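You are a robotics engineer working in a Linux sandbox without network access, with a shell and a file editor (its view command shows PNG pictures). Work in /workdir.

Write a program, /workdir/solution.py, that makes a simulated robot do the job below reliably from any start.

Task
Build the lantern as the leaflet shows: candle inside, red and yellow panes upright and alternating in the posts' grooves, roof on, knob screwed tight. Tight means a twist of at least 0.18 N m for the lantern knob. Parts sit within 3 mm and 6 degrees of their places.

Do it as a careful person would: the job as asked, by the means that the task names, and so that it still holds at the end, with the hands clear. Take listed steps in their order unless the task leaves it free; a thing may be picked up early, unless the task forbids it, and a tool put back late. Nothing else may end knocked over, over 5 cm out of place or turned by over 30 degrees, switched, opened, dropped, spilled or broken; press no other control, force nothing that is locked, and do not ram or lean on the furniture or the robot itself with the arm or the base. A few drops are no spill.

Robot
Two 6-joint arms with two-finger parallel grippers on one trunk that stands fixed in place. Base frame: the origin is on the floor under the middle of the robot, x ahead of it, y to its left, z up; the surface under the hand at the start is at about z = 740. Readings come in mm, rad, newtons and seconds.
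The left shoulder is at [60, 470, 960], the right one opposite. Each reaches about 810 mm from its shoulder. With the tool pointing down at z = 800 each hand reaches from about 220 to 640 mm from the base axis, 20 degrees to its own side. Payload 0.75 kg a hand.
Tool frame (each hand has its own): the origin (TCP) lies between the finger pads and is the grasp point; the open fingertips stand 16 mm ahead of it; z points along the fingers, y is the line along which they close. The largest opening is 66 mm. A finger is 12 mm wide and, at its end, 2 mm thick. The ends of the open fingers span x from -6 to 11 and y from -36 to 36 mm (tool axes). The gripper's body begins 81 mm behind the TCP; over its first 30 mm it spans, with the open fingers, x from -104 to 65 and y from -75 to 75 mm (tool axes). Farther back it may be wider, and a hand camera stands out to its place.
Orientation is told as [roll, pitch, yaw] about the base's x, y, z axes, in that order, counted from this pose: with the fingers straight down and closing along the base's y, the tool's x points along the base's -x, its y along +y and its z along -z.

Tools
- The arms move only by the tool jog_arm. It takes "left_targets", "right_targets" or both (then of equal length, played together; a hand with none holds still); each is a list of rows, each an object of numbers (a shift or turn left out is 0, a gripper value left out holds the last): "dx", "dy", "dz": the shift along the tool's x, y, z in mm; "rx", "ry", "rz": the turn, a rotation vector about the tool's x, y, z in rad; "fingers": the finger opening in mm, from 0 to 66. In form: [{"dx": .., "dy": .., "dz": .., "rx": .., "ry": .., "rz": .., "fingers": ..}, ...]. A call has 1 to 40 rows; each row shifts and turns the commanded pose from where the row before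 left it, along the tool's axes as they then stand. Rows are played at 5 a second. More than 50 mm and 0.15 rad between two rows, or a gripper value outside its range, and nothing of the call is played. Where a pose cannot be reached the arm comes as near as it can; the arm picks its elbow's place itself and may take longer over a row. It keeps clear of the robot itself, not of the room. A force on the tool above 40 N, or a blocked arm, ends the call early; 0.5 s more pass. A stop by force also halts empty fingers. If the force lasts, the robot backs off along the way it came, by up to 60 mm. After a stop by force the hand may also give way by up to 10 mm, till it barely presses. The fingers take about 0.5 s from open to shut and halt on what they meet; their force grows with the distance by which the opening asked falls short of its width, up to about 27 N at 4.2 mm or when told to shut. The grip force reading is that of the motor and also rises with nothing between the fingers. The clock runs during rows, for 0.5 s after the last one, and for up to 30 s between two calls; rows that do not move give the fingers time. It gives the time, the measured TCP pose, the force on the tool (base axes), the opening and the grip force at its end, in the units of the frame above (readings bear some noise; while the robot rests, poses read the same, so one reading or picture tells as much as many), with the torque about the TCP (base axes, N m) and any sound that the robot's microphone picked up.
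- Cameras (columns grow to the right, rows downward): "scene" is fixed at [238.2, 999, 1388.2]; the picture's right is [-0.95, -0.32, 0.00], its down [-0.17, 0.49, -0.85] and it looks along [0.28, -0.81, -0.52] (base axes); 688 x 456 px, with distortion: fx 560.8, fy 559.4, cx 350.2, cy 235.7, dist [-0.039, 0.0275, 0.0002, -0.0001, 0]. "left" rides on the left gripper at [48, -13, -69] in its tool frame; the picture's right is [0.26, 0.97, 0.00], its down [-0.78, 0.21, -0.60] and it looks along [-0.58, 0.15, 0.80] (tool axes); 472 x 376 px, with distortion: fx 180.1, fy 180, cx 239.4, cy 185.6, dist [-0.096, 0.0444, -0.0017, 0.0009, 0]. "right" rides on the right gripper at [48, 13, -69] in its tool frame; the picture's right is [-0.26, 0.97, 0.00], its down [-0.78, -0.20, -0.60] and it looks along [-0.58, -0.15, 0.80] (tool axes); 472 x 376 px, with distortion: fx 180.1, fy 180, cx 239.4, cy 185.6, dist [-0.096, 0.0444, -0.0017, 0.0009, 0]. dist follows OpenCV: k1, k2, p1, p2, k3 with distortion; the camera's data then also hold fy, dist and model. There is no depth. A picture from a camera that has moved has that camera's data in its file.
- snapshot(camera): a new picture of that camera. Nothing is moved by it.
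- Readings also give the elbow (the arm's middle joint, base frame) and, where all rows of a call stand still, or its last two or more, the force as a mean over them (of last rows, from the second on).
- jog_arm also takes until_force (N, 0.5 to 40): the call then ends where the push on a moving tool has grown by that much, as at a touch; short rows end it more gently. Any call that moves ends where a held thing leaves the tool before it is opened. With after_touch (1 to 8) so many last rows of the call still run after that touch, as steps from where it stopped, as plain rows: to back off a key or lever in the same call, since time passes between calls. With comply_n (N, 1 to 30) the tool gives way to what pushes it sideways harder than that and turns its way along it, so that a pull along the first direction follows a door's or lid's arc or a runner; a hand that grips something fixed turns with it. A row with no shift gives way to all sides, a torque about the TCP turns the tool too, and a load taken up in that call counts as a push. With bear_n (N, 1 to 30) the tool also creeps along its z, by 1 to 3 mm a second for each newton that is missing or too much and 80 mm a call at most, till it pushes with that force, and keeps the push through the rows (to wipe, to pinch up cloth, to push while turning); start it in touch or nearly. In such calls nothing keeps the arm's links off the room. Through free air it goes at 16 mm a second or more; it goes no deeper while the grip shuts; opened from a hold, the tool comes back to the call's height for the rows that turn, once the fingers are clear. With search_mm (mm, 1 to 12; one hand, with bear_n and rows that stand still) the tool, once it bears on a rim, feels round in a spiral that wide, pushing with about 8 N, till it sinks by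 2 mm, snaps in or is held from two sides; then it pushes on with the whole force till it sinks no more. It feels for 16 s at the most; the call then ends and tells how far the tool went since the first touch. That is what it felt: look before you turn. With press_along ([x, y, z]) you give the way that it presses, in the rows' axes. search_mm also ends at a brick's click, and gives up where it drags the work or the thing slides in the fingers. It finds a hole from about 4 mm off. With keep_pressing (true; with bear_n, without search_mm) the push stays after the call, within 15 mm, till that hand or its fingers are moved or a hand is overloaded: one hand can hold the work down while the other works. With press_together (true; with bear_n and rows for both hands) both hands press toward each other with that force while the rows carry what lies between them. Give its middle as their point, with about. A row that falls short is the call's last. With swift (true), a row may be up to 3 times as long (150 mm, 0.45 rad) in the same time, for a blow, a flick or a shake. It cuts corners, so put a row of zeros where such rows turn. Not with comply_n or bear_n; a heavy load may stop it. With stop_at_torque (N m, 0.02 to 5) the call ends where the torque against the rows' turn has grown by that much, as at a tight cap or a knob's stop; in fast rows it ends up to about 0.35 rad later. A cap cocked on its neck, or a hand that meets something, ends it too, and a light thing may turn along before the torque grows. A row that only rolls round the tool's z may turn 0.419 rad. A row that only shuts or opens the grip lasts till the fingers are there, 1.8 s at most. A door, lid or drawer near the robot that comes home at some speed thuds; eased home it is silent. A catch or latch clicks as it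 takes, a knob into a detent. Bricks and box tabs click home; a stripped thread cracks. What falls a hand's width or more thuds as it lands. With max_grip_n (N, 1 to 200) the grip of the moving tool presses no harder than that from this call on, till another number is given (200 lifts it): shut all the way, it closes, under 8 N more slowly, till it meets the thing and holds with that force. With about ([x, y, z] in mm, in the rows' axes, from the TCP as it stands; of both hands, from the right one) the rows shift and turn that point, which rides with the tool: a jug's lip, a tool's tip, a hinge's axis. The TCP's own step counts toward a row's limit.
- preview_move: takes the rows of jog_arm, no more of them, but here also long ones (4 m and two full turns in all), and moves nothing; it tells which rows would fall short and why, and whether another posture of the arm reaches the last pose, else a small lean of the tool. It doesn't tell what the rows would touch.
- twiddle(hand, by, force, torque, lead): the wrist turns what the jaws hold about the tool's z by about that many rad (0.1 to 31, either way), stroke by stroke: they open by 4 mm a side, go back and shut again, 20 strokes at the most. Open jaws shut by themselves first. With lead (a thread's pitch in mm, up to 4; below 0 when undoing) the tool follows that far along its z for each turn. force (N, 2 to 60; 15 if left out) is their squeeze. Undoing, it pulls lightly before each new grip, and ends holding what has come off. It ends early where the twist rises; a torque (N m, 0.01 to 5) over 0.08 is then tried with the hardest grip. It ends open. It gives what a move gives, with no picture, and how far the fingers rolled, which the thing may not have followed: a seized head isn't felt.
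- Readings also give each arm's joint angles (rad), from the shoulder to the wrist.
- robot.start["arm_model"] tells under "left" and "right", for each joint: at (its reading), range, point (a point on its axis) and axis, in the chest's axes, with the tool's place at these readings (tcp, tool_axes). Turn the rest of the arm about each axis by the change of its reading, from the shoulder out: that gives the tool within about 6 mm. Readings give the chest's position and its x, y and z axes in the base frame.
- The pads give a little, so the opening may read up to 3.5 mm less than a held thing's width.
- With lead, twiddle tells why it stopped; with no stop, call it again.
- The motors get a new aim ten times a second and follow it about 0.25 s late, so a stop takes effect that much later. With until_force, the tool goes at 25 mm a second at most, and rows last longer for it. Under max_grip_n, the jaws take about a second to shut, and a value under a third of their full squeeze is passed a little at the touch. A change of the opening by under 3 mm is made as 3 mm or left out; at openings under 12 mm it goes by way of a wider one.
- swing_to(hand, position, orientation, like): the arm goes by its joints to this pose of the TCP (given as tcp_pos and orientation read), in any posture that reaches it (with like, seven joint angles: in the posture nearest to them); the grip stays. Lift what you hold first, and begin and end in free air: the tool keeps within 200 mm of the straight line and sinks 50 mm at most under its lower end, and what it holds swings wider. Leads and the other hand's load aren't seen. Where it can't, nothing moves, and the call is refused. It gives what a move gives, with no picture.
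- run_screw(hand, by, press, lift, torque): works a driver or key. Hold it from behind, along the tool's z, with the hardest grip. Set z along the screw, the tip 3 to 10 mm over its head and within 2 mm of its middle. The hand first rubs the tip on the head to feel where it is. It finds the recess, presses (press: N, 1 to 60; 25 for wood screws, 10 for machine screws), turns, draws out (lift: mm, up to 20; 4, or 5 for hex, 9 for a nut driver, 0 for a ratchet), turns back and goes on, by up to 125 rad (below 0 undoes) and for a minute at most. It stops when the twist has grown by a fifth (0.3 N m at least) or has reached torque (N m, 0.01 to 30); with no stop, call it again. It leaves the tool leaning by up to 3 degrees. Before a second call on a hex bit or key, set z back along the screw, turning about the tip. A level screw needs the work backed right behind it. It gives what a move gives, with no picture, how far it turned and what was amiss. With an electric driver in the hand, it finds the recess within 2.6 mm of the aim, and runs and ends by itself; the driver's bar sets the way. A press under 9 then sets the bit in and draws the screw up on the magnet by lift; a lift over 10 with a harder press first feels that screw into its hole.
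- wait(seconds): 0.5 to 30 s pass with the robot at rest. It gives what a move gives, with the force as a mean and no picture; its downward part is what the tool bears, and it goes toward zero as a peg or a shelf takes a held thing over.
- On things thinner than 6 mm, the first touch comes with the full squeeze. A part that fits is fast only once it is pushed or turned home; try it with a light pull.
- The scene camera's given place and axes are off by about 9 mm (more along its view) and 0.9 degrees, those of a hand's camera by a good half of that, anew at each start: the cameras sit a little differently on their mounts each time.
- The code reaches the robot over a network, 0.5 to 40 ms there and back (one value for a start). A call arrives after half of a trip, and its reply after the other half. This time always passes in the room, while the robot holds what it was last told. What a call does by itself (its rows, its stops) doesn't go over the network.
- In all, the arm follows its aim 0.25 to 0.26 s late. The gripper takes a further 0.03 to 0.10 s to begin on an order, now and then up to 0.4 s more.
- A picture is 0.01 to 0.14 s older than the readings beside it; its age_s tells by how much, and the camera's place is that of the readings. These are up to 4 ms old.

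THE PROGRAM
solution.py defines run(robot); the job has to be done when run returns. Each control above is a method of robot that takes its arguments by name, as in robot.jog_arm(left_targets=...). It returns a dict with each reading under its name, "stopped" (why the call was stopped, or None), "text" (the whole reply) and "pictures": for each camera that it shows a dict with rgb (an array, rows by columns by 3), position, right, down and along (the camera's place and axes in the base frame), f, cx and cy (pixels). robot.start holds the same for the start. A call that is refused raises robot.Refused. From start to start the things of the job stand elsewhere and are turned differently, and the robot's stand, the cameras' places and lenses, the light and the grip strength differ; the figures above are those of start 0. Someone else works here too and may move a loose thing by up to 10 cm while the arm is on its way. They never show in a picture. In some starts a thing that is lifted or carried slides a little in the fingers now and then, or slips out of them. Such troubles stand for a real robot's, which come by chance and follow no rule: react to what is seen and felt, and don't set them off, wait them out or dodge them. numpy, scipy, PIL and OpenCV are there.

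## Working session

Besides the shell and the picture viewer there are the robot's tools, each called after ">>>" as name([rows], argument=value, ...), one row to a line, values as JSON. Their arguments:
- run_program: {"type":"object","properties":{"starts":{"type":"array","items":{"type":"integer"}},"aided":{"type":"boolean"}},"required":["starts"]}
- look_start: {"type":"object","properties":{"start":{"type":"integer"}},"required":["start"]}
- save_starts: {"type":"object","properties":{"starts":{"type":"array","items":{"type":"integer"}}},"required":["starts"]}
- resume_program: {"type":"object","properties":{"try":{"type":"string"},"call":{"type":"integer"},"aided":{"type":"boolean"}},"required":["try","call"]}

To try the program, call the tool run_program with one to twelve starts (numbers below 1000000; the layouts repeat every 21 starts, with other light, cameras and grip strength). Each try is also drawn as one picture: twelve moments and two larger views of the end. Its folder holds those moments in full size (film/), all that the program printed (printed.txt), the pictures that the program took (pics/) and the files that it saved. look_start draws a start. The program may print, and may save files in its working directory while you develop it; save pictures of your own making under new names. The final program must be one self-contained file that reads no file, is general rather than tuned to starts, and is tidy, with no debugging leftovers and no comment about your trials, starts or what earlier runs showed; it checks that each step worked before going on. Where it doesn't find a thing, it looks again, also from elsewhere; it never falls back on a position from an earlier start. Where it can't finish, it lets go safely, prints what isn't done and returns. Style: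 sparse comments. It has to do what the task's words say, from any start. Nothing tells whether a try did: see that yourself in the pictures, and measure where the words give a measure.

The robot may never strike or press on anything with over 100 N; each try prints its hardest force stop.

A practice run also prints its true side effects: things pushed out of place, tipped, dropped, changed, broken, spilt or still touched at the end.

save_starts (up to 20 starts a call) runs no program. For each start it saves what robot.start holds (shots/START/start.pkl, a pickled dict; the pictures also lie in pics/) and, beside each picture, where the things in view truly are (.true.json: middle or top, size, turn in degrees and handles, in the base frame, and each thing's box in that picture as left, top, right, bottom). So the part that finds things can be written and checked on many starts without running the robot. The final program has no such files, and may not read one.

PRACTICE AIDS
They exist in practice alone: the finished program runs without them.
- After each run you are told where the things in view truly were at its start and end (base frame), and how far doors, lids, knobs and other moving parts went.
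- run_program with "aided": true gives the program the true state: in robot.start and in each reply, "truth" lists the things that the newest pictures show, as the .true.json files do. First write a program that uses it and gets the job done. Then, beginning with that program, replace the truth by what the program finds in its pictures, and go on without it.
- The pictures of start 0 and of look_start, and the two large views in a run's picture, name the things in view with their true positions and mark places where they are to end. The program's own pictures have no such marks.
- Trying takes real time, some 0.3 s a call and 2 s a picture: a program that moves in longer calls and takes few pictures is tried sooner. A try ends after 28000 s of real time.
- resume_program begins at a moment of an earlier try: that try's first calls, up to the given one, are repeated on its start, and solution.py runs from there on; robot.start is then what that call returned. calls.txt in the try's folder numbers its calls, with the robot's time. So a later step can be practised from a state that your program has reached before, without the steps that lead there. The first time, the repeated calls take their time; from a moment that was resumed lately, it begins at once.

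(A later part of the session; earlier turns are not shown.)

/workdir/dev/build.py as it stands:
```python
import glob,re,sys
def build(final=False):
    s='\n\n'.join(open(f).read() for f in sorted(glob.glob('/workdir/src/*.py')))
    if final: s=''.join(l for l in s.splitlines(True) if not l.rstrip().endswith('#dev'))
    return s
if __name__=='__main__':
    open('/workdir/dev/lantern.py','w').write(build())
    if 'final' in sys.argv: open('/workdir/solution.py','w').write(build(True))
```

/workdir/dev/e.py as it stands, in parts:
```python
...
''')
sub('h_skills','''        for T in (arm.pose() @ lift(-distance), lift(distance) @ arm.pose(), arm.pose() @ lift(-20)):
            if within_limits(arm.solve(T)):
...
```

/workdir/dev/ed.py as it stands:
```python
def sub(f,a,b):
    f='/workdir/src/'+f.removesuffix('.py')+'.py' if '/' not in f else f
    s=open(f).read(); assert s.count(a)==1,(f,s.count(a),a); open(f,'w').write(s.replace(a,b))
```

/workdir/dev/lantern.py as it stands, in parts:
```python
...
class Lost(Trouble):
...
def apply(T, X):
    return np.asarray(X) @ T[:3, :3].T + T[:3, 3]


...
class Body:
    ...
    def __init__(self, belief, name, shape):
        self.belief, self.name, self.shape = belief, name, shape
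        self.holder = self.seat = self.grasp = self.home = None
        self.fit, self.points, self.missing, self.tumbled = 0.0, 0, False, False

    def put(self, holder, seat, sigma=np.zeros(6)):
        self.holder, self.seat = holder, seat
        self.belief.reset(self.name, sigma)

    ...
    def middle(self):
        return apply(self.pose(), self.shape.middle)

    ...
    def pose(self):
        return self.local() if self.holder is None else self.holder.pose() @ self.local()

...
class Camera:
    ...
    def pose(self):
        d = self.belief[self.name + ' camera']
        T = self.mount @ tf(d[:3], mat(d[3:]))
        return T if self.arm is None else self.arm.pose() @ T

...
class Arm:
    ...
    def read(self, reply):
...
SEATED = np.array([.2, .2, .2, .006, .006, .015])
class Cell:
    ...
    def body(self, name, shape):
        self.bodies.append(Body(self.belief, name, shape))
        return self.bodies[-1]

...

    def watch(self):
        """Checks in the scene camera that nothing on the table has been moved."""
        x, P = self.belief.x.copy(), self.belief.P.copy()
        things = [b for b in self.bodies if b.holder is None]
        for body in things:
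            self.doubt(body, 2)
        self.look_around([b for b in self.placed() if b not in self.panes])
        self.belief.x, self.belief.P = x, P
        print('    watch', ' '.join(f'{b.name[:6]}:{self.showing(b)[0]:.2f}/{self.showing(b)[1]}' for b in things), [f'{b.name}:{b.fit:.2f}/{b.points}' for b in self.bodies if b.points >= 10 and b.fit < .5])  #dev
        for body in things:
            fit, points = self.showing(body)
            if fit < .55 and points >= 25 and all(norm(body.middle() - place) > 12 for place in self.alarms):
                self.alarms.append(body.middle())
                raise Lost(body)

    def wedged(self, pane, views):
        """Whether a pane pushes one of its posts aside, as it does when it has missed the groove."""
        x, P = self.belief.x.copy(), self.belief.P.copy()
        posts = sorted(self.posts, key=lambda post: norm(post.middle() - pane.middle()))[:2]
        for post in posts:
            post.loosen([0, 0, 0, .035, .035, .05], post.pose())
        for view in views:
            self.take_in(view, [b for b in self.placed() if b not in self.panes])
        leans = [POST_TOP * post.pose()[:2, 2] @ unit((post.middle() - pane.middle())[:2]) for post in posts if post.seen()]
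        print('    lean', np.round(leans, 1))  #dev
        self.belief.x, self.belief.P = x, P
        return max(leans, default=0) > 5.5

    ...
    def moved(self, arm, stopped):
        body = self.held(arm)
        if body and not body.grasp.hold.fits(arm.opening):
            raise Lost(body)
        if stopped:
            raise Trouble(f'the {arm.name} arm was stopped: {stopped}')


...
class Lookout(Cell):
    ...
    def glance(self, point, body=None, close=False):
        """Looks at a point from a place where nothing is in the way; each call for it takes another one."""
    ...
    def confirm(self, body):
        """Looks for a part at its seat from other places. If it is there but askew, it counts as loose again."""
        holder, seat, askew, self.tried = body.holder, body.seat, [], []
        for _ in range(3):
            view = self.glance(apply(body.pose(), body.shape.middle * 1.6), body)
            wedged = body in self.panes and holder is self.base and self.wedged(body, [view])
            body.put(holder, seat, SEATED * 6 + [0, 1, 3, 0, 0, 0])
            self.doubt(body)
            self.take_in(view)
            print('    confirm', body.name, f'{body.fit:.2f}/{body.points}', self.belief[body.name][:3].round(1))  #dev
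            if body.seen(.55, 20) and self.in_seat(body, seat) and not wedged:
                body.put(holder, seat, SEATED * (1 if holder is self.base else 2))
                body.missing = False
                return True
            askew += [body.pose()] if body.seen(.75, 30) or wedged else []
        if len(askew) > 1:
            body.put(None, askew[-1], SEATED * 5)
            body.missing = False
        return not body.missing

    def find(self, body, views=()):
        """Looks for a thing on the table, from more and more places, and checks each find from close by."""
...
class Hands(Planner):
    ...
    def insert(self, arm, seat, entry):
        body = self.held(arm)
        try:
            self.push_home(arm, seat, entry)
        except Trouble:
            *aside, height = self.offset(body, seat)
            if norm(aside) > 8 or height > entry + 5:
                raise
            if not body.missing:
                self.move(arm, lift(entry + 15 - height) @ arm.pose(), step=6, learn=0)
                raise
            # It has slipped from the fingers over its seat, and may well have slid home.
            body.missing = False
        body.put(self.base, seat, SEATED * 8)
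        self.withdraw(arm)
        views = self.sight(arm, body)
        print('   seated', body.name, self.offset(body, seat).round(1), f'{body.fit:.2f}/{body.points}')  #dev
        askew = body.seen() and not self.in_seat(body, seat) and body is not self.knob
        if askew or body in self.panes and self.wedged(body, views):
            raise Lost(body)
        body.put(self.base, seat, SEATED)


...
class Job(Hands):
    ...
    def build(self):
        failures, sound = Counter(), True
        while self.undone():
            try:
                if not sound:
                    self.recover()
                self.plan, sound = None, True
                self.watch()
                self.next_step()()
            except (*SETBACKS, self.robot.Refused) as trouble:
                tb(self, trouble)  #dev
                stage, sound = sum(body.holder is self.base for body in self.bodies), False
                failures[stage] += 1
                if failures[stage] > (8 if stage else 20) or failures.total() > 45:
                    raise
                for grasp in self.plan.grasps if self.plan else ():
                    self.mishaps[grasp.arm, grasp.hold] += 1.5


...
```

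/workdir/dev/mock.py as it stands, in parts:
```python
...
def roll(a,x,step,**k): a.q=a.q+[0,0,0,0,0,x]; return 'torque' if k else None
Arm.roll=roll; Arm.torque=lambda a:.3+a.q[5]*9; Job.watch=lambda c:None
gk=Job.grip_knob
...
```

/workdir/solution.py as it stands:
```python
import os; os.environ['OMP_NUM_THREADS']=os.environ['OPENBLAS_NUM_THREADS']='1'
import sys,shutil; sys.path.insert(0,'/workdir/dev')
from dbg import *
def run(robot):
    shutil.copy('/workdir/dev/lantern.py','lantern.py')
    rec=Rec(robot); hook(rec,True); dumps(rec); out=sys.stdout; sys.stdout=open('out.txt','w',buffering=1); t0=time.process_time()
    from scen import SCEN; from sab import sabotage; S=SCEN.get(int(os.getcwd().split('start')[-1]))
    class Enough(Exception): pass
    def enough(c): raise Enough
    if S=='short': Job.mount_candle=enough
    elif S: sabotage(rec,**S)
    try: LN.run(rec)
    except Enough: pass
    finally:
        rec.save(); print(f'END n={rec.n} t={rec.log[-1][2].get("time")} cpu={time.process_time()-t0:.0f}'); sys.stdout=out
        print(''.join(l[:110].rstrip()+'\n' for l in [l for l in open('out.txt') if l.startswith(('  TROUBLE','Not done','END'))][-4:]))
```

View /workdir/tmp/m.png

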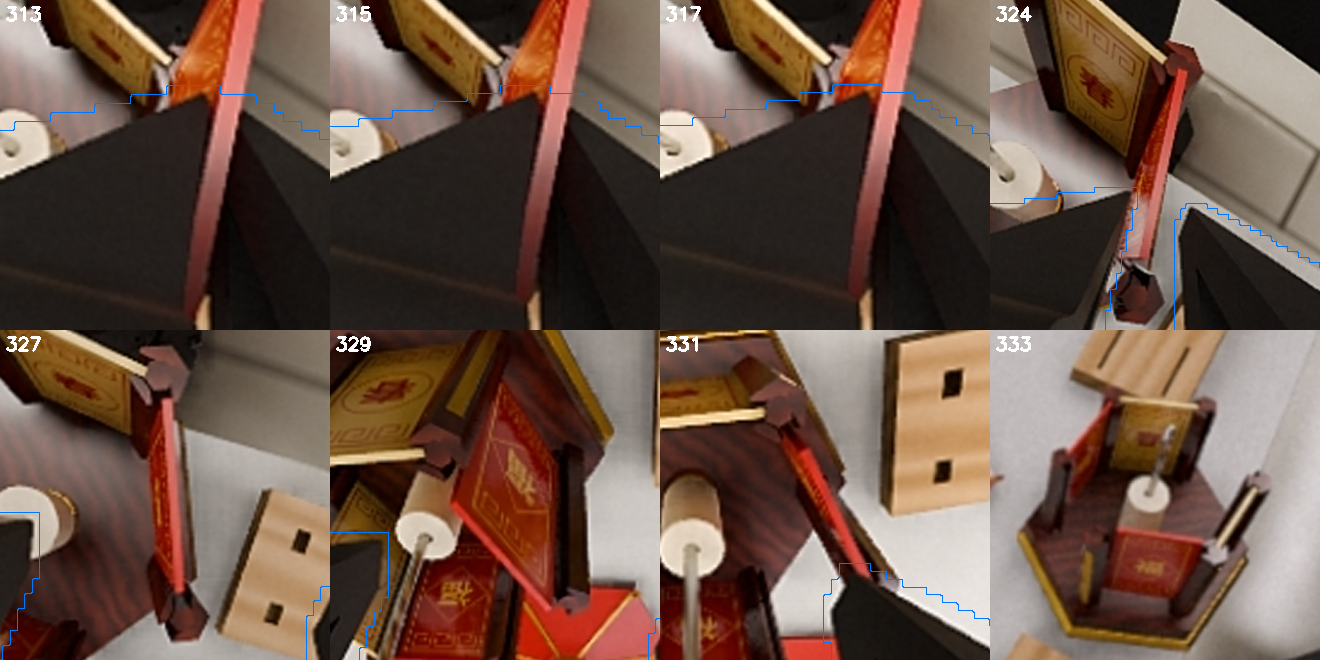

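```bash
cd /workdir; for f in runs/0[34]*/out.txt; do grep -B2 -A8 "TROUBLE.*pane . is not where it was @mount_pane/fit/insert$" $f | grep "lean\|confirm\|seated\|fetch" | tr -s ' ' | tr '\n' ';' | sed "s|^|$(echo $f | cut -c6-16) |" | cut -c1-330 | grep .; done; cat runs/03[237]*/out.txt runs/043*/out.txt | grep -A1 "seated pane" | grep lean | python3 -c "
import sys,re,numpy as np
V=[[float(x) for x in re.findall(r'-?\d+\.?\d*',l)] for l in sys.stdin]
print(len(V),[sum(len(v)==k for v in V) for k in (0,1,2)]); print(np.histogram([max(v) for v in V if v],[-9,0,1,2,3,3.5,4,4.5,5,5.5,20])[0]); print(sorted([v for v in V if v and max(v)>3.4],key=max))"
```

```text
030_start1/  seated pane 5 [0. 0. 0.1] 0.82/40; lean 0.3:0.45/48 8.2:0.74/73 0.4:0.97/102 0.5:0.95/46 6.7:0.46/46 0.9:1.00/50; lean 4.0:0.91/22 4.8:0.58/36 0.2:0.96/67 0.1:0.95/38 6.5:0.69/13 1.2:1.00/29; confirm pane 5 0.93/55 [-0.2 3.2 6.4]; lean 4.5:0.96/64 8.9:0.93/56 0.4:0.96/61 0.9:0.90/42 6.9:0.93/76 1.4:0.83/41; confirm 
031_start11  seated pane 1 [-0. -0.2 0.1] 0.99/55; lean 0.5:0.00/0 1.4:0.76/126 5.2:0.83/40 0.3:0.93/74 0.9:0.43/25 2.7:0.88/45; lean 1.3:0.73/28 0.1:0.88/91 2.8:1.00/26 1.0:0.84/30 0.9:0.09/22 2.1:0.94/50; confirm pane 1 0.81/33 [-0. 0.5 1.3];fetch pane 4 7.3 r85>l0 [373. 140. 769.];
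031_start13  seated pane 2 [ 0. -0.4 -0.1] 0.52/72; lean 0.2:0.00/0 8.9:0.72/48 3.5:0.88/11 0.3:0.00/0 0.1:0.00/0 1.0:1.00/48; lean 9.3:0.85/43 9.1:0.56/17 5.1:0.69/24 0.3:0.00/0 0.4:0.99/71 1.8:0.81/51; confirm pane 2 0.95/62 [ 0.3 -1. 8. ]; lean 8.6:0.92/45 9.1:0.80/76 5.4:0.77/47 0.3:0.00/0 1.1:0.98/18 1.8:0.91/43; confirm pa
031_start19  seated pane 5 [ 0.2 0.7 -0.4] 1.00/73; lean 0.6:0.00/0 0.8:0.82/61 11.9:0.69/15 1.4:1.00/19 0.4:0.00/0 0.2:0.91/50; lean 0.4:0.98/59 1.8:0.93/11 0.5:0.91/53 0.5:0.86/28 0.1:0.98/41 0.3:0.95/60; confirm pane 5 1.00/58 [-0. 1. 0.5];
037_start49  seated pane 0 [0. 5. 1.] 0.93/95; lean [-1.3]; confirm pane 0 0.90/56 [-0.1 5.7 1.9]; lean [ 0.7 -0.4]; confirm pane 0 0.73/49 [0. 0.9 1.2];fetch pane 3 4.4 l35 [434. 118. 769.];
043_start69  seated pane 2 [-0.2 4.6 0.8] 0.95/103; lean [ 0.2 -1.1]; confirm pane 2 0.66/57 [-0. 0.4 2.2];fetch pane 4 6.5 r85>l0 [483. 667. 769.];
043_start70  seated pane 1 [-0.6 0.8 0.1] 0.48/73; lean [7.2 6.4]; lean [7.]; confirm pane 1 0.92/65 [ 0.1 -0.3 0.8]; lean [7.3]; confirm pane 1 0.89/58 [-0. -4.7 8. ]; lean [3.9]; confirm pane 1 0.95/43 [ 0.1 -1.6 2.4];
043_start76  seated pane 1 [-0.2 -0.7 1.2] 0.91/58; lean [5.8 0. ]; lean [0.5 0.2]; confirm pane 1 0.98/41 [-0. -0. 2.];fetch pane 5 6.8 r-60>l22 [393. 117. 769.];
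129 [2, 35, 92]
[39 67 10  3  3  0  2  1  0  2]
[[4.3, 0.0], [4.4, 1.0], [4.7, 0.3], [5.8, 0.0], [7.2, 6.4]]
```

```bash
cd /workdir; python3 - <<'EOF'
import re,glob
for f in sorted(glob.glob('runs/03[01237]*/out.txt')+glob.glob('runs/043*/out.txt')):
    W=[l for l in open(f) if l.startswith('    watch')]; o=[]
    for l in W:
        m=[(a,float(b),int(c)) for a,b,c in re.findall(r"'post (\d):([\d.]+)/(\d+)'",l)]
        m=[x for x in m if x[1]<.35 and x[2]>=20]
        if m: o.append(m)
    if o: print(f[5:16],len(o),'of',len(W),o[0])
EOF
sed -n '/def glance/,/^    def [a-z]/p' src/f_find*.py
```

```text
043_start70 5 of 18 [('0', 0.11, 23), ('1', 0.31, 30), ('4', 0.2, 35)]
    def glance(self, point, body=None, close=False):
        """Looks at a point from a place where nothing is in the way; each call for it takes another one."""
        options = []
        for arm in self.arms:
            poses = tf(point) @ GLANCES
            postures = arm.solve(poses)
            costs = (strain(postures) + norm(GLANCES[:, :3, 3]) / (25 if close else 100) + np.abs(postures - arm.q).max(1) / 3
                     + 3 * (self.held(arm) is not None) + np.where(poses[:, 2, 3] > TABLE_Z + (50 if close else 220), 0, np.inf))
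            for place in self.tried:
                costs += 3 * (norm((poses @ arm.camera.mount)[:, :3, 3] - place) < 90)
            options += [(costs[k], arm, poses[k], postures[k]) for k in np.flatnonzero(costs < np.inf)]
        spaces, best = {arm: Space(self, arm, alone=True) for arm in self.arms}, (np.inf,)
        targets = point + grid(*[(-15, 15)] * 2, (0,))
        for cost, arm, T, q in sorted(options, key=first):
            if cost >= best[0]:
                break
            held, move = self.held(arm), T @ inv(arm.pose())
            if spaces[arm].gaps(arm.balls(q, T, arm.opening if held else 60, self.bulk(held, arm.pose()))).min() > 16:
                scene = [(b.shape, move @ b.pose() if b.root() is held else b.pose())
                         for b in self.placed() if body not in (b, b.root())]
                eye = apply(move, arm.camera.pose()[:3, 3])
                best = min(best, (cost + 6 * (cast(scene, eye, targets - eye)[0] < .97).mean(), arm, T), key=first)
        if best[0] == np.inf:
            return self.look_around()
        _, arm, T = best
        self.tried.append((T @ arm.camera.mount)[:3, 3])
        self.go(arm, T, None if self.held(arm) else 60, level=self.held(arm) in (self.base, self.roof))
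        return self.look(arm, [b for b in self.placed() if body not in (b, b.root())])

    def confirm(self, body):
```

```bash
cd /workdir/dev && python3 - <<'EOF'
from ed import sub
sub('f_cell','''        self.belief.x, self.belief.P = x, P
        return max(leans, default=0) > 5.5
''','''        self.belief.x, self.belief.P = x, P
        pane.leans += sorted(leans)[-1:]
        return np.median(pane.leans or [0]) > 4.2
''')
sub('f_cell','''        """Whether a pane pushes one of its posts aside, as it does when it has missed the groove."""''','''        """Whether, by all looks so far, a pane pushes one of its posts aside, as it does when it has missed the groove."""''')
sub('c_vision','''        self.fit, self.points, self.missing, self.tumbled = 0.0, 0, False, False''','''        self.fit, self.points, self.missing, self.tumbled, self.leans = 0.0, 0, False, False, []''')
sub('h_skills','''        body.put(self.base, seat, SEATED * 8)
''','''        body.put(self.base, seat, SEATED * 8)
        body.leans = []
''')
sub('f_cell','''    def watch(self):
        """Checks in the scene camera that nothing on the table has been moved."""''','''    def watch(self, latest):
        """Checks in the scene camera that nothing has been moved, and that the latest pane has not spread the posts."""''')
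sub('f_cell','''                self.alarms.append(body.middle())
                raise Lost(body)
''','''                self.alarms.append(body.middle())
                raise Lost(body)
        if latest in self.panes and latest.holder is self.base and any(p.fit < .35 and p.points >= 20 for p in self.posts):
            raise Lost(latest)
''')
sub('i_job','''                self.plan, sound = None, True
                self.watch()
''','''                latest, self.plan, sound = self.plan and self.plan.body, None, True
                self.watch(latest)
''')
import glob
f=[f for f in glob.glob('/workdir/src/f_find*.py') if 'def confirm' in open(f).read()][0]
sub(f,'''        for _ in range(3):
            view = self.glance(apply(body.pose(), body.shape.middle * 1.6), body)''','''        for _ in range(4):
            view = self.glance(apply(body.pose(), body.shape.middle * 1.6), body)''')
sub(f,'''        if len(askew) > 1:
            body.put(None, askew[-1], SEATED * 5)
            body.missing = False
        return not body.missing
''','''            if len(askew) > 1:
                body.put(None, askew[-1], SEATED * 5)
                body.missing = False
                return True
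        return False
''')
sub('/workdir/dev/mock.py','Job.watch=lambda c:None','Job.watch=lambda c,l:None')
EOF
python3 build.py; grep -n "watch(" ../src/*.py; cd ..; n=$(grep -n "TROUBLE.*pane 2 is not" runs/031_start13/out.txt | head -1 | cut -d: -f1); sed -n "$n,+22p" runs/031_start13/out.txt | grep -v lean | cut -c1-140;  n=$(grep -n "TROUBLE 143" runs/043_start46/out.txt | head -1 | cut -d: -f1); sed -n "$((n-32)),+38p" runs/043_start46/out.txt | grep -v sight | cut -c1-130
```

```text
../src/f_cell.py:163:    def watch(self, latest):
../src/i_job.py:318:                self.watch(latest)
  TROUBLE 505 the pane 2 is not where it was @mount_pane/fit/insert
    confirm pane 2 0.95/62 [ 0.3 -1.   8. ]
    confirm pane 2 0.85/61 [ 0.2 -1.8  6. ]
    confirm pane 2 1.00/66 [ 0.  -1.1  7.6]
    watch base:0.00/0 roof:0.00/0 knob:1.00/44 post r:0.96/47 pane r:0.98/79 pane 2:0.00/0 []
STEP mount_pane call 516
fetch pane 2 1.7 l22 [392. 120. 769.]
    sight ['pane 2'] 1.0 [0.28]
    sight ['pane 2'] 5 [0.5]
    sight ['pane 2'] 1.0 [0.46]
    sight ['pane 2'] 5 [0.32]
   shut n=524 t=1112 err=[0.3 0.6 1.9] w=1.7
    sight ['pane 2'] 1.0 [0.89 0.91]
   insp inhand=[-5.2  0.1  0.3  0.1  0.1  0.4] fit=0.91/71
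   over (0, 0) t=1124 tip=[  0.1   0.9 118.2] rot=[ 0.   0.2 -0. ] Fz=3.6
   tried    t=1126 tip=[ -0.8   0.4 105.9] rot=[0.1 0.2 0.2] Fz=3.5
   tried    t=1128 tip=[-0.3  1.3 98.4] rot=[0.1 0.1 0.1] Fz=1.4
   in_grooves True
   home     t=1132 tip=[-0.9  0.9  6.9] rot=[0.1 0.1 0.4] Fz=2.4
   tried    t=234 tip=[ 4.  -0.8 14. ] rot=[-0.1 -0.9 -0.2] Fz=8.3
   insp inhand=[-1.3  1.4 -0.1  0.   1.  -1.6] fit=0.84/68
   over (0, 0) t=252 tip=[ 1.3  0.2 19.1] rot=[-0.1 -0.2  0.1] Fz=3.1
   tried    t=254 tip=[ 0.5  0.2 13.5] rot=[-0.1 -0.5  0.1] Fz=4.1
   tried    t=256 tip=[ 3.4  0.1 13.4] rot=[-0.1 -0.9  0.1] Fz=9.2
   insp inhand=[-1.2  1.6  0.1  0.   1.  -1.8] fit=0.84/67
   over (0, 1.5) t=273 tip=[ 0.1  0.7 20.1] rot=[-0.1 -0.   0.1] Fz=0.6
   tried    t=275 tip=[ 2.3  0.2 13.5] rot=[-0.2 -0.5  0.1] Fz=10.7
   insp inhand=[-1.2  1.5  0.1  0.3  0.9 -1.7] fit=0.90/68
   over (0, -1.5) t=292 tip=[ 1.6 -2.4 21.5] rot=[-0.1 -0.2 -0. ] Fz=3.5
   over (0, -1.5) t=294 tip=[-1.9 -1.9 19.3] rot=[-0.   0.4 -0.1] Fz=2.4
   over (0, -1.5) t=297 tip=[-2.  -2.4 16. ] rot=[-0.1  0.3 -0.1] Fz=2.5
   tried    t=298 tip=[ 1.1 -2.4 13.1] rot=[-0.2 -0.3 -0. ] Fz=6.6
   insp inhand=[-1.   1.5  0.4  0.5  0.8 -1.5] fit=0.91/68
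   over (1.5, 0) t=315 tip=[ 2.5  0.1 22. ] rot=[-0.2 -0.1 -0.1] Fz=1.2
   tried    t=318 tip=[ 3.3  0.1 13. ] rot=[-0.2 -0.3  0.1] Fz=10.7
   insp inhand=[-1.5  1.6  0.3  0.4  1.1 -1.9] fit=0.90/67
   over (-1.5, 0) t=333 tip=[-2.9 -0.1 17. ] rot=[ 0.1  0.5 -0.4] Fz=0.3
   over (-1.5, 0) t=335 tip=[-2.9  0.  17. ] rot=[0.1 0.5 0.1] Fz=1.9
   over (-1.5, 0) t=338 tip=[-2.4 -0.9 15.2] rot=[-0.   0.3 -0.1] Fz=1.8
   tried    t=339 tip=[-0.4 -1.  13.2] rot=[-0.  -0.2 -0.1] Fz=7.4
   insp inhand=[-0.5  1.5 -0.8  0.6  0.6 -2.2] fit=0.89/67
   over (0, 0) t=356 tip=[ 0.9 -0.4 24. ] rot=[-0.2 -0.1  0.1] Fz=2.7
   tried    t=358 tip=[ 0.6 -0.3 12. ] rot=[-0.2 -0.1  0. ] Fz=7.4
  TROUBLE 143 the post 2 does not go in @mount_post/fit/insert/push_home
    watch base:0.95/321 roof:0.92/39 knob:1.00/18 post r:0.97/247 pane r:1.00/138 []
STEP mount_post call 145
fetch post 2 0.7 l0 [475.  97. 769.]
   insp inhand=[-0.7  2.1 -1.2  0.7  0.7 -2.5] fit=0.84/64
   over (0, 0) t=378 tip=[ 1.  -0.3 19. ] rot=[-0.2 -0.2  0.2] Fz=3.3
```

```bash
cd /workdir && ls && ls dev src && wc -l src/*.py && cat dev/build.py
```

```text
dev
pics
runs
shots
solution.py
src
start0
tmp
dev:
__pycache__
an.py
an1.py
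an10.py
an11.py
an12.py
an13.py
an2.py
an3.py
an4.py
an5.py
an6.py
an7.py
an8.py
an9.py
bc.py
bd.py
brief.sh
build.py
cc.py
cv1.py
cv2_.py
cv3.py
cv4.py
cv5.py
data.py
dbg.py
dc.py
dc2.py
dc3.py
dr.py
e.py
ed.py
err1.py
err2.py
err3.py
fallback_029.py
fing.py
fing2.py
fing3.py
fr1.py
fr2.py
fr3.py
g1.py
g2.py
g3.py
g4.py
g5.py
geo0.py
geo1.py
geo2.py
ins.py
jr.py
kin.py
lantern.py
lay.py
lev.py
m5.py
m6.py
m7.py
mb.py
mock.py
mont.py
moved.py
p_lift.py
plot.py
probe.py
resume.py
rp.py
sab.py
scen.py
sv.py
sv2.py
t1.py
t12.py
t4.py
tr.py
v70.py
vis.py
x.py

src:
a_geom.py
b_shapes.py
c_vision.py
d_arm.py
e_space.py
f_cell.py
f_find.py
f_finds.py
g_plans.py
h_skills.py
i_job.py
   211 src/a_geom.py
    55 src/b_shapes.py
   332 src/c_vision.py
   252 src/d_arm.py
   169 src/e_space.py
   230 src/f_cell.py
   297 src/f_find.py
   138 src/f_finds.py
   185 src/g_plans.py
   259 src/h_skills.py
   341 src/i_job.py
  2469 total
import glob,re,sys
def build(final=False):
    s='\n\n'.join(open(f).read() for f in sorted(glob.glob('/workdir/src/*.py')))
    if final: s=''.join(l for l in s.splitlines(True) if not l.rstrip().endswith('#dev'))
    return s
if __name__=='__main__':
    open('/workdir/dev/lantern.py','w').write(build())
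    if 'final' in sys.argv: open('/workdir/solution.py','w').write(build(True))
```

```bash
cd /workdir && python3 dev/build.py final && wc solution.py && python3 -m pyflakes solution.py 2>&1 | head; python3 -m py_compile solution.py && grep -n "#" solution.py | head -80; grep -n "open(\|pickle\|print(\|imwrite" solution.py; cd dev && time python3 mock.py 3 2>&1 | tail -5
```

```text
  2463  15134 120989 solution.py
python3.13: No module named pyflakes
35:# ---------------------------------------------------------------- geometry
214:# ---------------------------------------------------------------- the parts
216:# Colours are relative to the white of the table; ANY stands for one that cannot be foreseen.
271:# ---------------------------------------------------------------- pictures
434:# ---------------------------------------------------------------- what is known
594:                # The points of one edge share much of their error.
605:# ---------------------------------------------------------------- the arms
859:# ---------------------------------------------------------------- keeping clear
1030:# ---------------------------------------------------------------- the work place
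1259:# ---------------------------------------------------------------- finding things on the table
1279:# For each shape: a colour that gives it away, and the ways in which it then rests on the table.
1554:# ---------------------------------------------------------------- finding what has fallen
1558:# The characters on the panes, row by row from the top.
1564:# A pane that lies flat mirrors the lamps and looks pale.
1691:# ---------------------------------------------------------------- choosing how to carry a thing
1811:                # From far out it has to be slid, and tips less with a low grip.
1878:# ---------------------------------------------------------------- taking and placing
1897:            # There is little room between the fingers, and little height to grip.
1943:        # The round rod turns in the fingers.
2059:        # The roof's hole narrows in its boss.
2093:            # A pane slides the last bit by itself, so the fingers can stay off the posts.
2115:            # It has slipped from the fingers over its seat, and may well have slid home.
2127:# ---------------------------------------------------------------- the job
2176:    # Where things go on the table
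2253:    # The steps
2458:        print(f'Not done: {", ".join(job.undone())}; {trouble}.')
3 ok cpu49 move668s | site [436. 182.] cost 1.4 now inf [] base:0.8/l-45 site [436. 182.] cost -5.6 now 0.4 [] candle:6.9/r66 pane:7.2/r-60>l22 knob:7.9/r110>l0
real	0m49.439s
user	0m49.253s
sys	0m0.150s
```

```bash
cd /workdir && cat src/i_job.py
```

```text
# ---------------------------------------------------------------- the job

ROOF_SEAT = 132.0
KNOB_SEAT = ROOF_SEAT + ROOF_HEIGHT
THREAD = 5.5
TIGHT = .18


def post_seat(k):
    return turn(rz(k * SIXTH)) @ tf((POST_RING, 0, DECK))


def pane_seat(k):
    return turn(rz((k + .5) * SIXTH)) @ tf((POST_RING * np.cos(SIXTH / 2), 0, DECK), rz(np.pi / 2))


SEATS = [lift(DECK), *map(post_seat, range(6)), *map(pane_seat, range(6)), lift(ROOF_SEAT)]
DONE = Plan(0, None, [])
PANE_TOOLS = np.array([[[[lift(h) @ pane_seat(k) @ flip @ hold.pose for h in (0, POST_TOP + 25)]
                         for hold in PANE_TOP_HOLDS] for flip in turns(2)] for k in range(6)])


class Job(Hands):
    site, arranged, tight = None, False, False

    def handling(self, body):
        return {self.base: BASE_HANDLING, self.roof: ROOF_HANDLING, self.candle: CANDLE_HANDLING,
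                self.knob: KNOB_HANDLING}.get(body, POST_HANDLING if body in self.posts else PANE_HANDLING)

    def bring_within_reach(self):
        for body in self.held_parts():
            holder, seat = body.home
            return self.let_go(body.holder) if holder else self.set_down(body.holder, seat, self.handling(body).level)
        for body in (self.candle, *self.posts, *self.panes, self.knob):
            if body.holder is None and body.tumbled:
                return self.drag(body)
        raise Trouble('a part is out of reach')

    def shift(self, plan):
        if plan is None:
            return self.bring_within_reach()
        self.set_down(self.fetch(plan), plan.target, plan.body is self.base)

    def fit(self, plan, entry):
        if plan is None:
            return self.bring_within_reach()
        seat = inv(self.base.pose()) @ plan.target
        self.insert(self.fetch(plan), seat, entry)

    # Where things go on the table

    def site_cost(self, T):
        """How hard the left arm finds the work on a base that stands at T."""
        cost = strain(self.left.solve(T @ PANE_TOOLS.reshape(-1, 4, 4))).reshape(PANE_TOOLS.shape[:4]).max(3)
        cost = (cost + [hold.cost for hold in PANE_TOP_HOLDS]).min((1, 2))
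        return cost.max() + cost.mean()

    def sites(self):
        """Free places for the base within easy reach of the left arm, as (cost, pose)."""
        (x0, y0), (x1, y1) = self.span
        S = grid(np.arange(x0 + 52, x1 - 100, 10), np.arange(y0 + 100, y1 + 58, 10), circle(6) / 6)
        S = S[(self.reach(self.left, S) < 560) & (self.reach(self.left, S) > 300)]
        corners = ring(100, 6)
        rim = np.linspace(corners, np.roll(corners, 1, 0), 5, endpoint=False).reshape(-1, 2) @ [1, 1j]
        rims = (S[:, :2] @ [1, 1j])[:, None] + rim * np.exp(1j * S[:, 2:])
        small = [b for b in (self.candle, self.knob) if b.holder is None]
        room = self.floor_gaps(np.stack([rims.real, rims.imag], -1), [self.base, *small]).min(1)
        room = np.minimum(room, self.floor_gaps(S[:, :2], [self.base, *small]))
        cost = ((np.maximum(36 - room, 0) / 16) ** 2 + norm(S[:, :2] - self.base.pose()[:2, 3]) / 150
                + np.maximum(x0 + 80 - S[:, 0], 0) / 30 + np.maximum(S[:, 1] + 60 - y1, 0) / 60
                + sum(2.5 * (norm(S[:, :2] - b.middle()[:2]) < 135) for b in small))
        chosen = []
        for cost, k in sorted((cost[k] + self.site_cost(flat(*S[k])), k) for k in np.flatnonzero(room > 11)):
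            if cost < np.inf and len(chosen) < 16 and all(norm(S[k, :2] - T[:2, 3]) > 25 for _, T in chosen):
                chosen.append((cost, flat(*S[k])))
        return chosen

    def spots(self, body):
        """Free places for a thing that is in the way, better the more room they have."""
        (x0, y0), (x1, y1) = self.span
        size = 100 if body is self.base else 22
        S = grid(np.arange(x0 + size * .6 + 15, x1 - size, 30), np.arange(y0 + size, y1 - size, 30))
        room = self.floor_gaps(S, [body]) - size
        if body is not self.base:
            room = np.minimum(room, norm(S - (self.base.pose() if self.site is None else self.site)[:2, 3]) - 100 - size)
        reach = self.reach(self.left, S) if body is self.base else np.minimum(*(self.reach(a, S) for a in self.arms))
        cost = ((np.maximum((40 if body is self.base else 100) - room, 0) / 45) ** 2 + np.maximum(reach - 500, 0) / 45
                + np.maximum(380 - reach, 0) / 45 + norm(S - body.middle()[:2]) / 400)
        chosen = []
        for k in np.argsort(cost):
            if room[k] > 20 and len(chosen) < 12 and all(norm(S[k] - xy) > 50 for _, xy in chosen):
                chosen.append((cost[k], S[k]))
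        return chosen

    def set_aside(self, body, onward=None, limit=np.inf):
        """A plan to move a thing to a free spot, if given one from which onward() finds a plan within the limit."""
        options, handling = [], self.handling(body)
        for cost, xy in self.spots(body):
            targets = [flat(*xy, 0) @ handling.spins]
            if body is self.knob:
                targets += [flat(*xy, yaw) @ lying(KNOB) @ handling.spins for yaw in circle(8)]
            options += [(cost, group) for group in targets]
        best = None
        for _ in range(14):
            if not options:
                break
            targets = np.concatenate([group for _, group in options])
            plan = self.choose([body], handling, targets, costs=np.repeat([c for c, _ in options], len(handling.spins)))
            if plan is None or plan.cost + 3 > limit or onward is None:
                return best if onward else plan
            with self.supposing({body: (None, plan.target)}):
                rest = onward()
            if rest and plan.cost + rest.cost < limit:
                best, limit = plan, plan.cost + rest.cost - 1
            options = [(c, group) for c, group in options if np.abs(group - plan.target).max((1, 2)).min() > 1e-6]
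        return best

    def mount(self, body, plan_for, entry):
        """Fits a thing, or first moves it to where that is easier."""
        plan = plan_for()
        detour = self.set_aside(body, plan_for, plan.cost - 1 if plan else np.inf) if (
            plan is None or plan.cost > 11) else None
        if detour:
            return self.shift(detour)
        self.fit(plan, entry)

    # The steps

    def graspable(self, body, site=None, built=False):
        """Whether a hand can get at the candle or the knob, with the bare base or the lantern at a site."""
        places = {}
        if site is not None:
            margin = unit(body.middle() - site[:3, 3]) * [1, 1, 0] * (20 if built else 5)
            places[self.base] = None, tf(margin) @ site
        if built:
            places.update({part: (self.base, seat) for part, seat in zip([self.candle, *self.posts, *self.panes, self.roof], SEATS)})
        with self.supposing(places):
            return any(plan for arm in self.arms
                       for plan in self.first_grasps(Space(self, arm, alone=True), body, self.handling(body)))

    def hindered(self, body, site):
        moving = norm(site - self.base.pose()).max() > 0
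        return (moving and norm(body.middle()[:2] - site[:2, 3]) < 135
                or not self.graspable(body, site, built=body is self.knob))

    def arrange(self):
        """Moves one thing so that the base comes within easy reach and the lantern will not bar a hand's way."""
        here, best = self.base.pose(), (np.inf,)
        small = {body: self.graspable(body) for body in (self.candle, self.knob) if body.holder is None}
        for cost, site in sorted([(self.site_cost(here) - (1.5 if self.site is None else 6), here), *self.sites()], key=first):
            if cost < best[0]:
                hindered = [body for body in small if self.hindered(body, site)]
                cost += sum(2.5 if small[body] else 4 if self.graspable(body, site) else 30 for body in hindered)
                best = min(best, (cost, site, hindered), key=first)
        if best[0] == np.inf:
            raise Trouble('there is no room for the base within reach')
        cost, self.site, hindered = best
        print('site', self.site[:2, 3].round(), f'cost {cost:.1f} now {self.site_cost(here):.1f}', [b.name for b in hindered])  #dev
        for body in hindered:
            if small[body]:
                return self.shift(self.set_aside(body, lambda: None if self.hindered(body, self.site) else DONE))
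        for body in hindered:
            if not self.graspable(body, self.site):
                return self.shift(self.set_aside(self.base, lambda: DONE if self.graspable(body) else None))
        if self.site is not here:
            return self.shift(self.choose([self.base], BASE_HANDLING, self.site @ turns(6)) or self.set_aside(self.base))
        self.arranged = True

    def candle_plan(self):
        return self.choose([self.candle], CANDLE_HANDLING, self.base.pose() @ lift(DECK) @ turns(48), ROD_TOP - DECK)

    def mount_candle(self):
        self.mount(self.candle, self.candle_plan, ROD_TOP - DECK)

    def loose(self, parts):
        return [part for part in parts if part.holder is not self.base]

    def due(self, parts):
        """The parts to choose from: one that is in a hand comes first, then those that have strayed."""
        return ([p for p in parts if p.holder in self.arms] or [p for p in parts if p.holder is None and self.graspable(p)]
                or self.loose(parts))

    def free_seats(self, parts, seat):
        taken = [p.seat[:3, 3] for p in parts if p.holder is self.base]
        return [k for k in range(6) if all(norm(seat(k)[:3, 3] - p) > 20 for p in taken)]

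    def mount_post(self):
        seats = sorted((self.base.pose() @ post_seat(k) for k in self.free_seats(self.posts, post_seat)),
                       key=lambda T: -self.reach(self.left, T[:3, 3]))
        plan = self.choose(self.due(self.posts), POST_HANDLING, seats, TENON, 5 * np.arange(len(seats)))
        if plan and plan.body.tumbled:
            return self.find_front(self.fetch(plan))
        self.fit(plan, TENON)

    def pane_plan(self, shape, parity):
        seats = [self.base.pose() @ pane_seat(k) @ flip for k in self.free_seats(self.panes, pane_seat)
                 if k % 2 == parity for flip in turns(2)]
        return self.choose([p for p in self.due(self.panes) if p.shape is shape], PANE_HANDLING, seats, POST_TOP)

    def mount_pane(self):
        self.fit(cheapest([self.pane_plan(PANES[RED], 0), self.pane_plan(PANES[YELLOW], 1)]), POST_TOP)

    def mount_roof(self):
        seats = self.base.pose() @ lift(ROOF_SEAT) @ turns(6)
        self.fit(self.choose([self.roof], ROOF_HANDLING, seats, 66), ROD_TOP - ROOF_SEAT - 6)

    def knob_plan(self):
        return self.choose([self.knob], KNOB_HANDLING, self.base.pose() @ lift(KNOB_SEAT + THREAD) @ turns(12), 10)

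    def mount_knob(self):
        self.mount(self.knob, self.knob_plan, ROD_TOP - KNOB_SEAT - THREAD)

    def grip_knob(self, arm, roll):
        """Takes the knob on the rod anew with the wrist at a roll; returns the torque of the wrist's own friction."""
        knob, hold = self.knob, KNOB_HANDLING.holds[0]
        self.moved(arm, arm.roll(roll - .12 - arm.q[5], .41) or arm.roll(.12, .05))
        friction = arm.torque()
        knob.put(self.base, lift(knob.local()[2, 3]), [.1, .1, 1.5, .003, .003, 0])
        self.sight(arm, knob)
        G = knob.pose() @ turn(rz(yaw_of(inv(knob.pose()) @ arm.pose() @ inv(hold.pose)))) @ hold.pose
        if norm(twist(arm.pose(), G)[:3]) > 4:
            self.move(arm, G, step=9)
        arm.settle(G, PINCH, 1.2, 3, 1.2)
        arm.grip(0)
        if not hold.fits(arm.opening):
            raise Trouble('the fingers did not close on the knob')
        self.move(arm, lift(-2.5) @ arm.pose(), learn=0)
        return friction

    def tighten(self):
        hold = KNOB_HANDLING.holds[0]
        ways = taking(self.knob.pose() @ turns(24) @ hold.pose)
        options = [(cost + norm(twist(arm.pose(), ways[k, 2])) / 100, arm, ways[k, 2]) for arm in self.arms
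                   for cost, k in Space(self, arm, alone=True).ranked(ways, 40)]
        if not options:
            raise Trouble('the knob is out of reach')
        _, arm, G = min(options, key=first)
        self.park(self.other(arm))
        if norm(twist(arm.pose(), G)[:3]) > 45:
            self.go(arm, G @ lift(-35), 42)
        snug, frictions, heights = False, [], []
        for _ in range(14):
            arm.grip(42)
            frictions.append(self.grip_knob(arm, 0 if snug else -2.65))
            heights.append(self.knob.local()[2, 3] - KNOB_SEAT)
            print(f'   knob h={heights[-1]:.1f} friction={frictions[-1]} snug={snug} t={arm.reply["time"]:.0f}')  #dev
            run_down = heights[-1] < max(.6 * THREAD, max(heights) - .6 * THREAD)
            if snug and run_down and self.nip_up(arm) - np.median(frictions) > TIGHT + .02:
                self.tight = True
                return self.withdraw(arm, 45)
            snug = arm.roll(2.7 - arm.q[5], .2, stop_at_torque=.12) is not None
        raise Trouble('the knob does not come tight')

    def nip_up(self, arm):
        """Turns on until the fingers have slid over a few ridges of the knob; returns the torque that they reached."""
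        torques = []
        for _ in range(20):
            self.moved(arm, arm.roll(.04, .02))
            torques.append(arm.torque())
        print('   torques', np.round(torques, 2), arm.reply[arm.name + '_grip_force'])  #dev
        return np.mean(sorted(torques)[-3:])

    def undone(self):
        groups = {'candle': [self.candle], 'posts': self.posts, 'panes': self.panes, 'roof': [self.roof], 'knob': [self.knob]}
        return [name for name, parts in groups.items() if self.loose(parts)] + ['tightening'] * (not self.tight)

    def held_parts(self):
        return [body for body in self.bodies if body.holder in self.arms]

    def next_step(self):
        if not self.arranged and self.loose(self.panes) and self.held_parts() in ([], [self.base]):
            return self.arrange
        return {'candle': self.mount_candle, 'posts': self.mount_post, 'panes': self.mount_pane, 'roof': self.mount_roof,
                'knob': self.mount_knob, 'tightening': self.tighten}[self.undone()[0]]

    def recover(self):
        """Frees the empty hands, and finds what has slipped from them or been moved."""
        reply = self.robot.wait(seconds=1)
        for arm in self.arms:
            arm.read(reply)
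            body = self.held(arm)
            if body and not body.grasp.hold.fits(arm.opening):
                holder, seat = body.home
                fell_back = holder is not None and norm((holder.pose() @ seat - body.pose())[:3, 3]) < 30
                body.put(*(body.home if fell_back else (None, tf((*body.middle()[:2], TABLE_Z)))))
                body.missing = True
            elif body:
                body.missing = False
        for arm in self.arms:
            if self.held(arm) is None and Route(Space(self, arm), arm.opening, ()).room(arm.q) < 8:
                self.withdraw(arm, 45)
        for body in self.bodies:
            if body.missing:
                if not (body.holder and self.confirm(body)):
                    self.arranged, body.tumbled = False, True
                    (self.find_fallen if body in self.posts + self.panes else self.find)(body)
                self.stand_back()

    def let_go(self, arm):
        """Puts whatever the hand holds down on the table as it is."""
        body, space = self.held(arm), Space(self, arm, alone=True)
        X = self.bulk(body, np.eye(4))
        for _, xy in [*self.spots(body), (0, X.mean(0)[:2])]:
            G = tf((*(xy - X.mean(0)[:2]), TABLE_Z + 1 - X[:, 2].min())) @ arm.pose()
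            if strain(arm.solve(G)) < np.inf and space.room(G, hand_balls(arm.opening)) > 0:
                self.go(arm, lift(30) @ G, level=self.handling(body).level)
                self.move(arm, G, step=6)
                body.put(None, body.pose())
                return self.withdraw(arm)

    def build(self):
        failures, sound = Counter(), True
        while self.undone():
            try:
                if not sound:
                    self.recover()
                latest, self.plan, sound = self.plan and self.plan.body, None, True
                self.watch(latest)
                self.next_step()()
            except (*SETBACKS, self.robot.Refused) as trouble:
                tb(self, trouble)  #dev
                stage, sound = sum(body.holder is self.base for body in self.bodies), False
                failures[stage] += 1
                if failures[stage] > (8 if stage else 20) or failures.total() > 45:
                    raise
                for grasp in self.plan.grasps if self.plan else ():
                    self.mishaps[grasp.arm, grasp.hold] += 1.5


def run(robot):
    job = Job(robot)
    try:
        job.survey()
        job.build()
    except (*SETBACKS, robot.Refused) as trouble:
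        print(f'Not done: {", ".join(job.undone())}; {trouble}.')
    for arm in job.arms:
        with suppress(*SETBACKS, robot.Refused):
            if job.held(arm):
                job.let_go(arm)
    job.stand_back()
```

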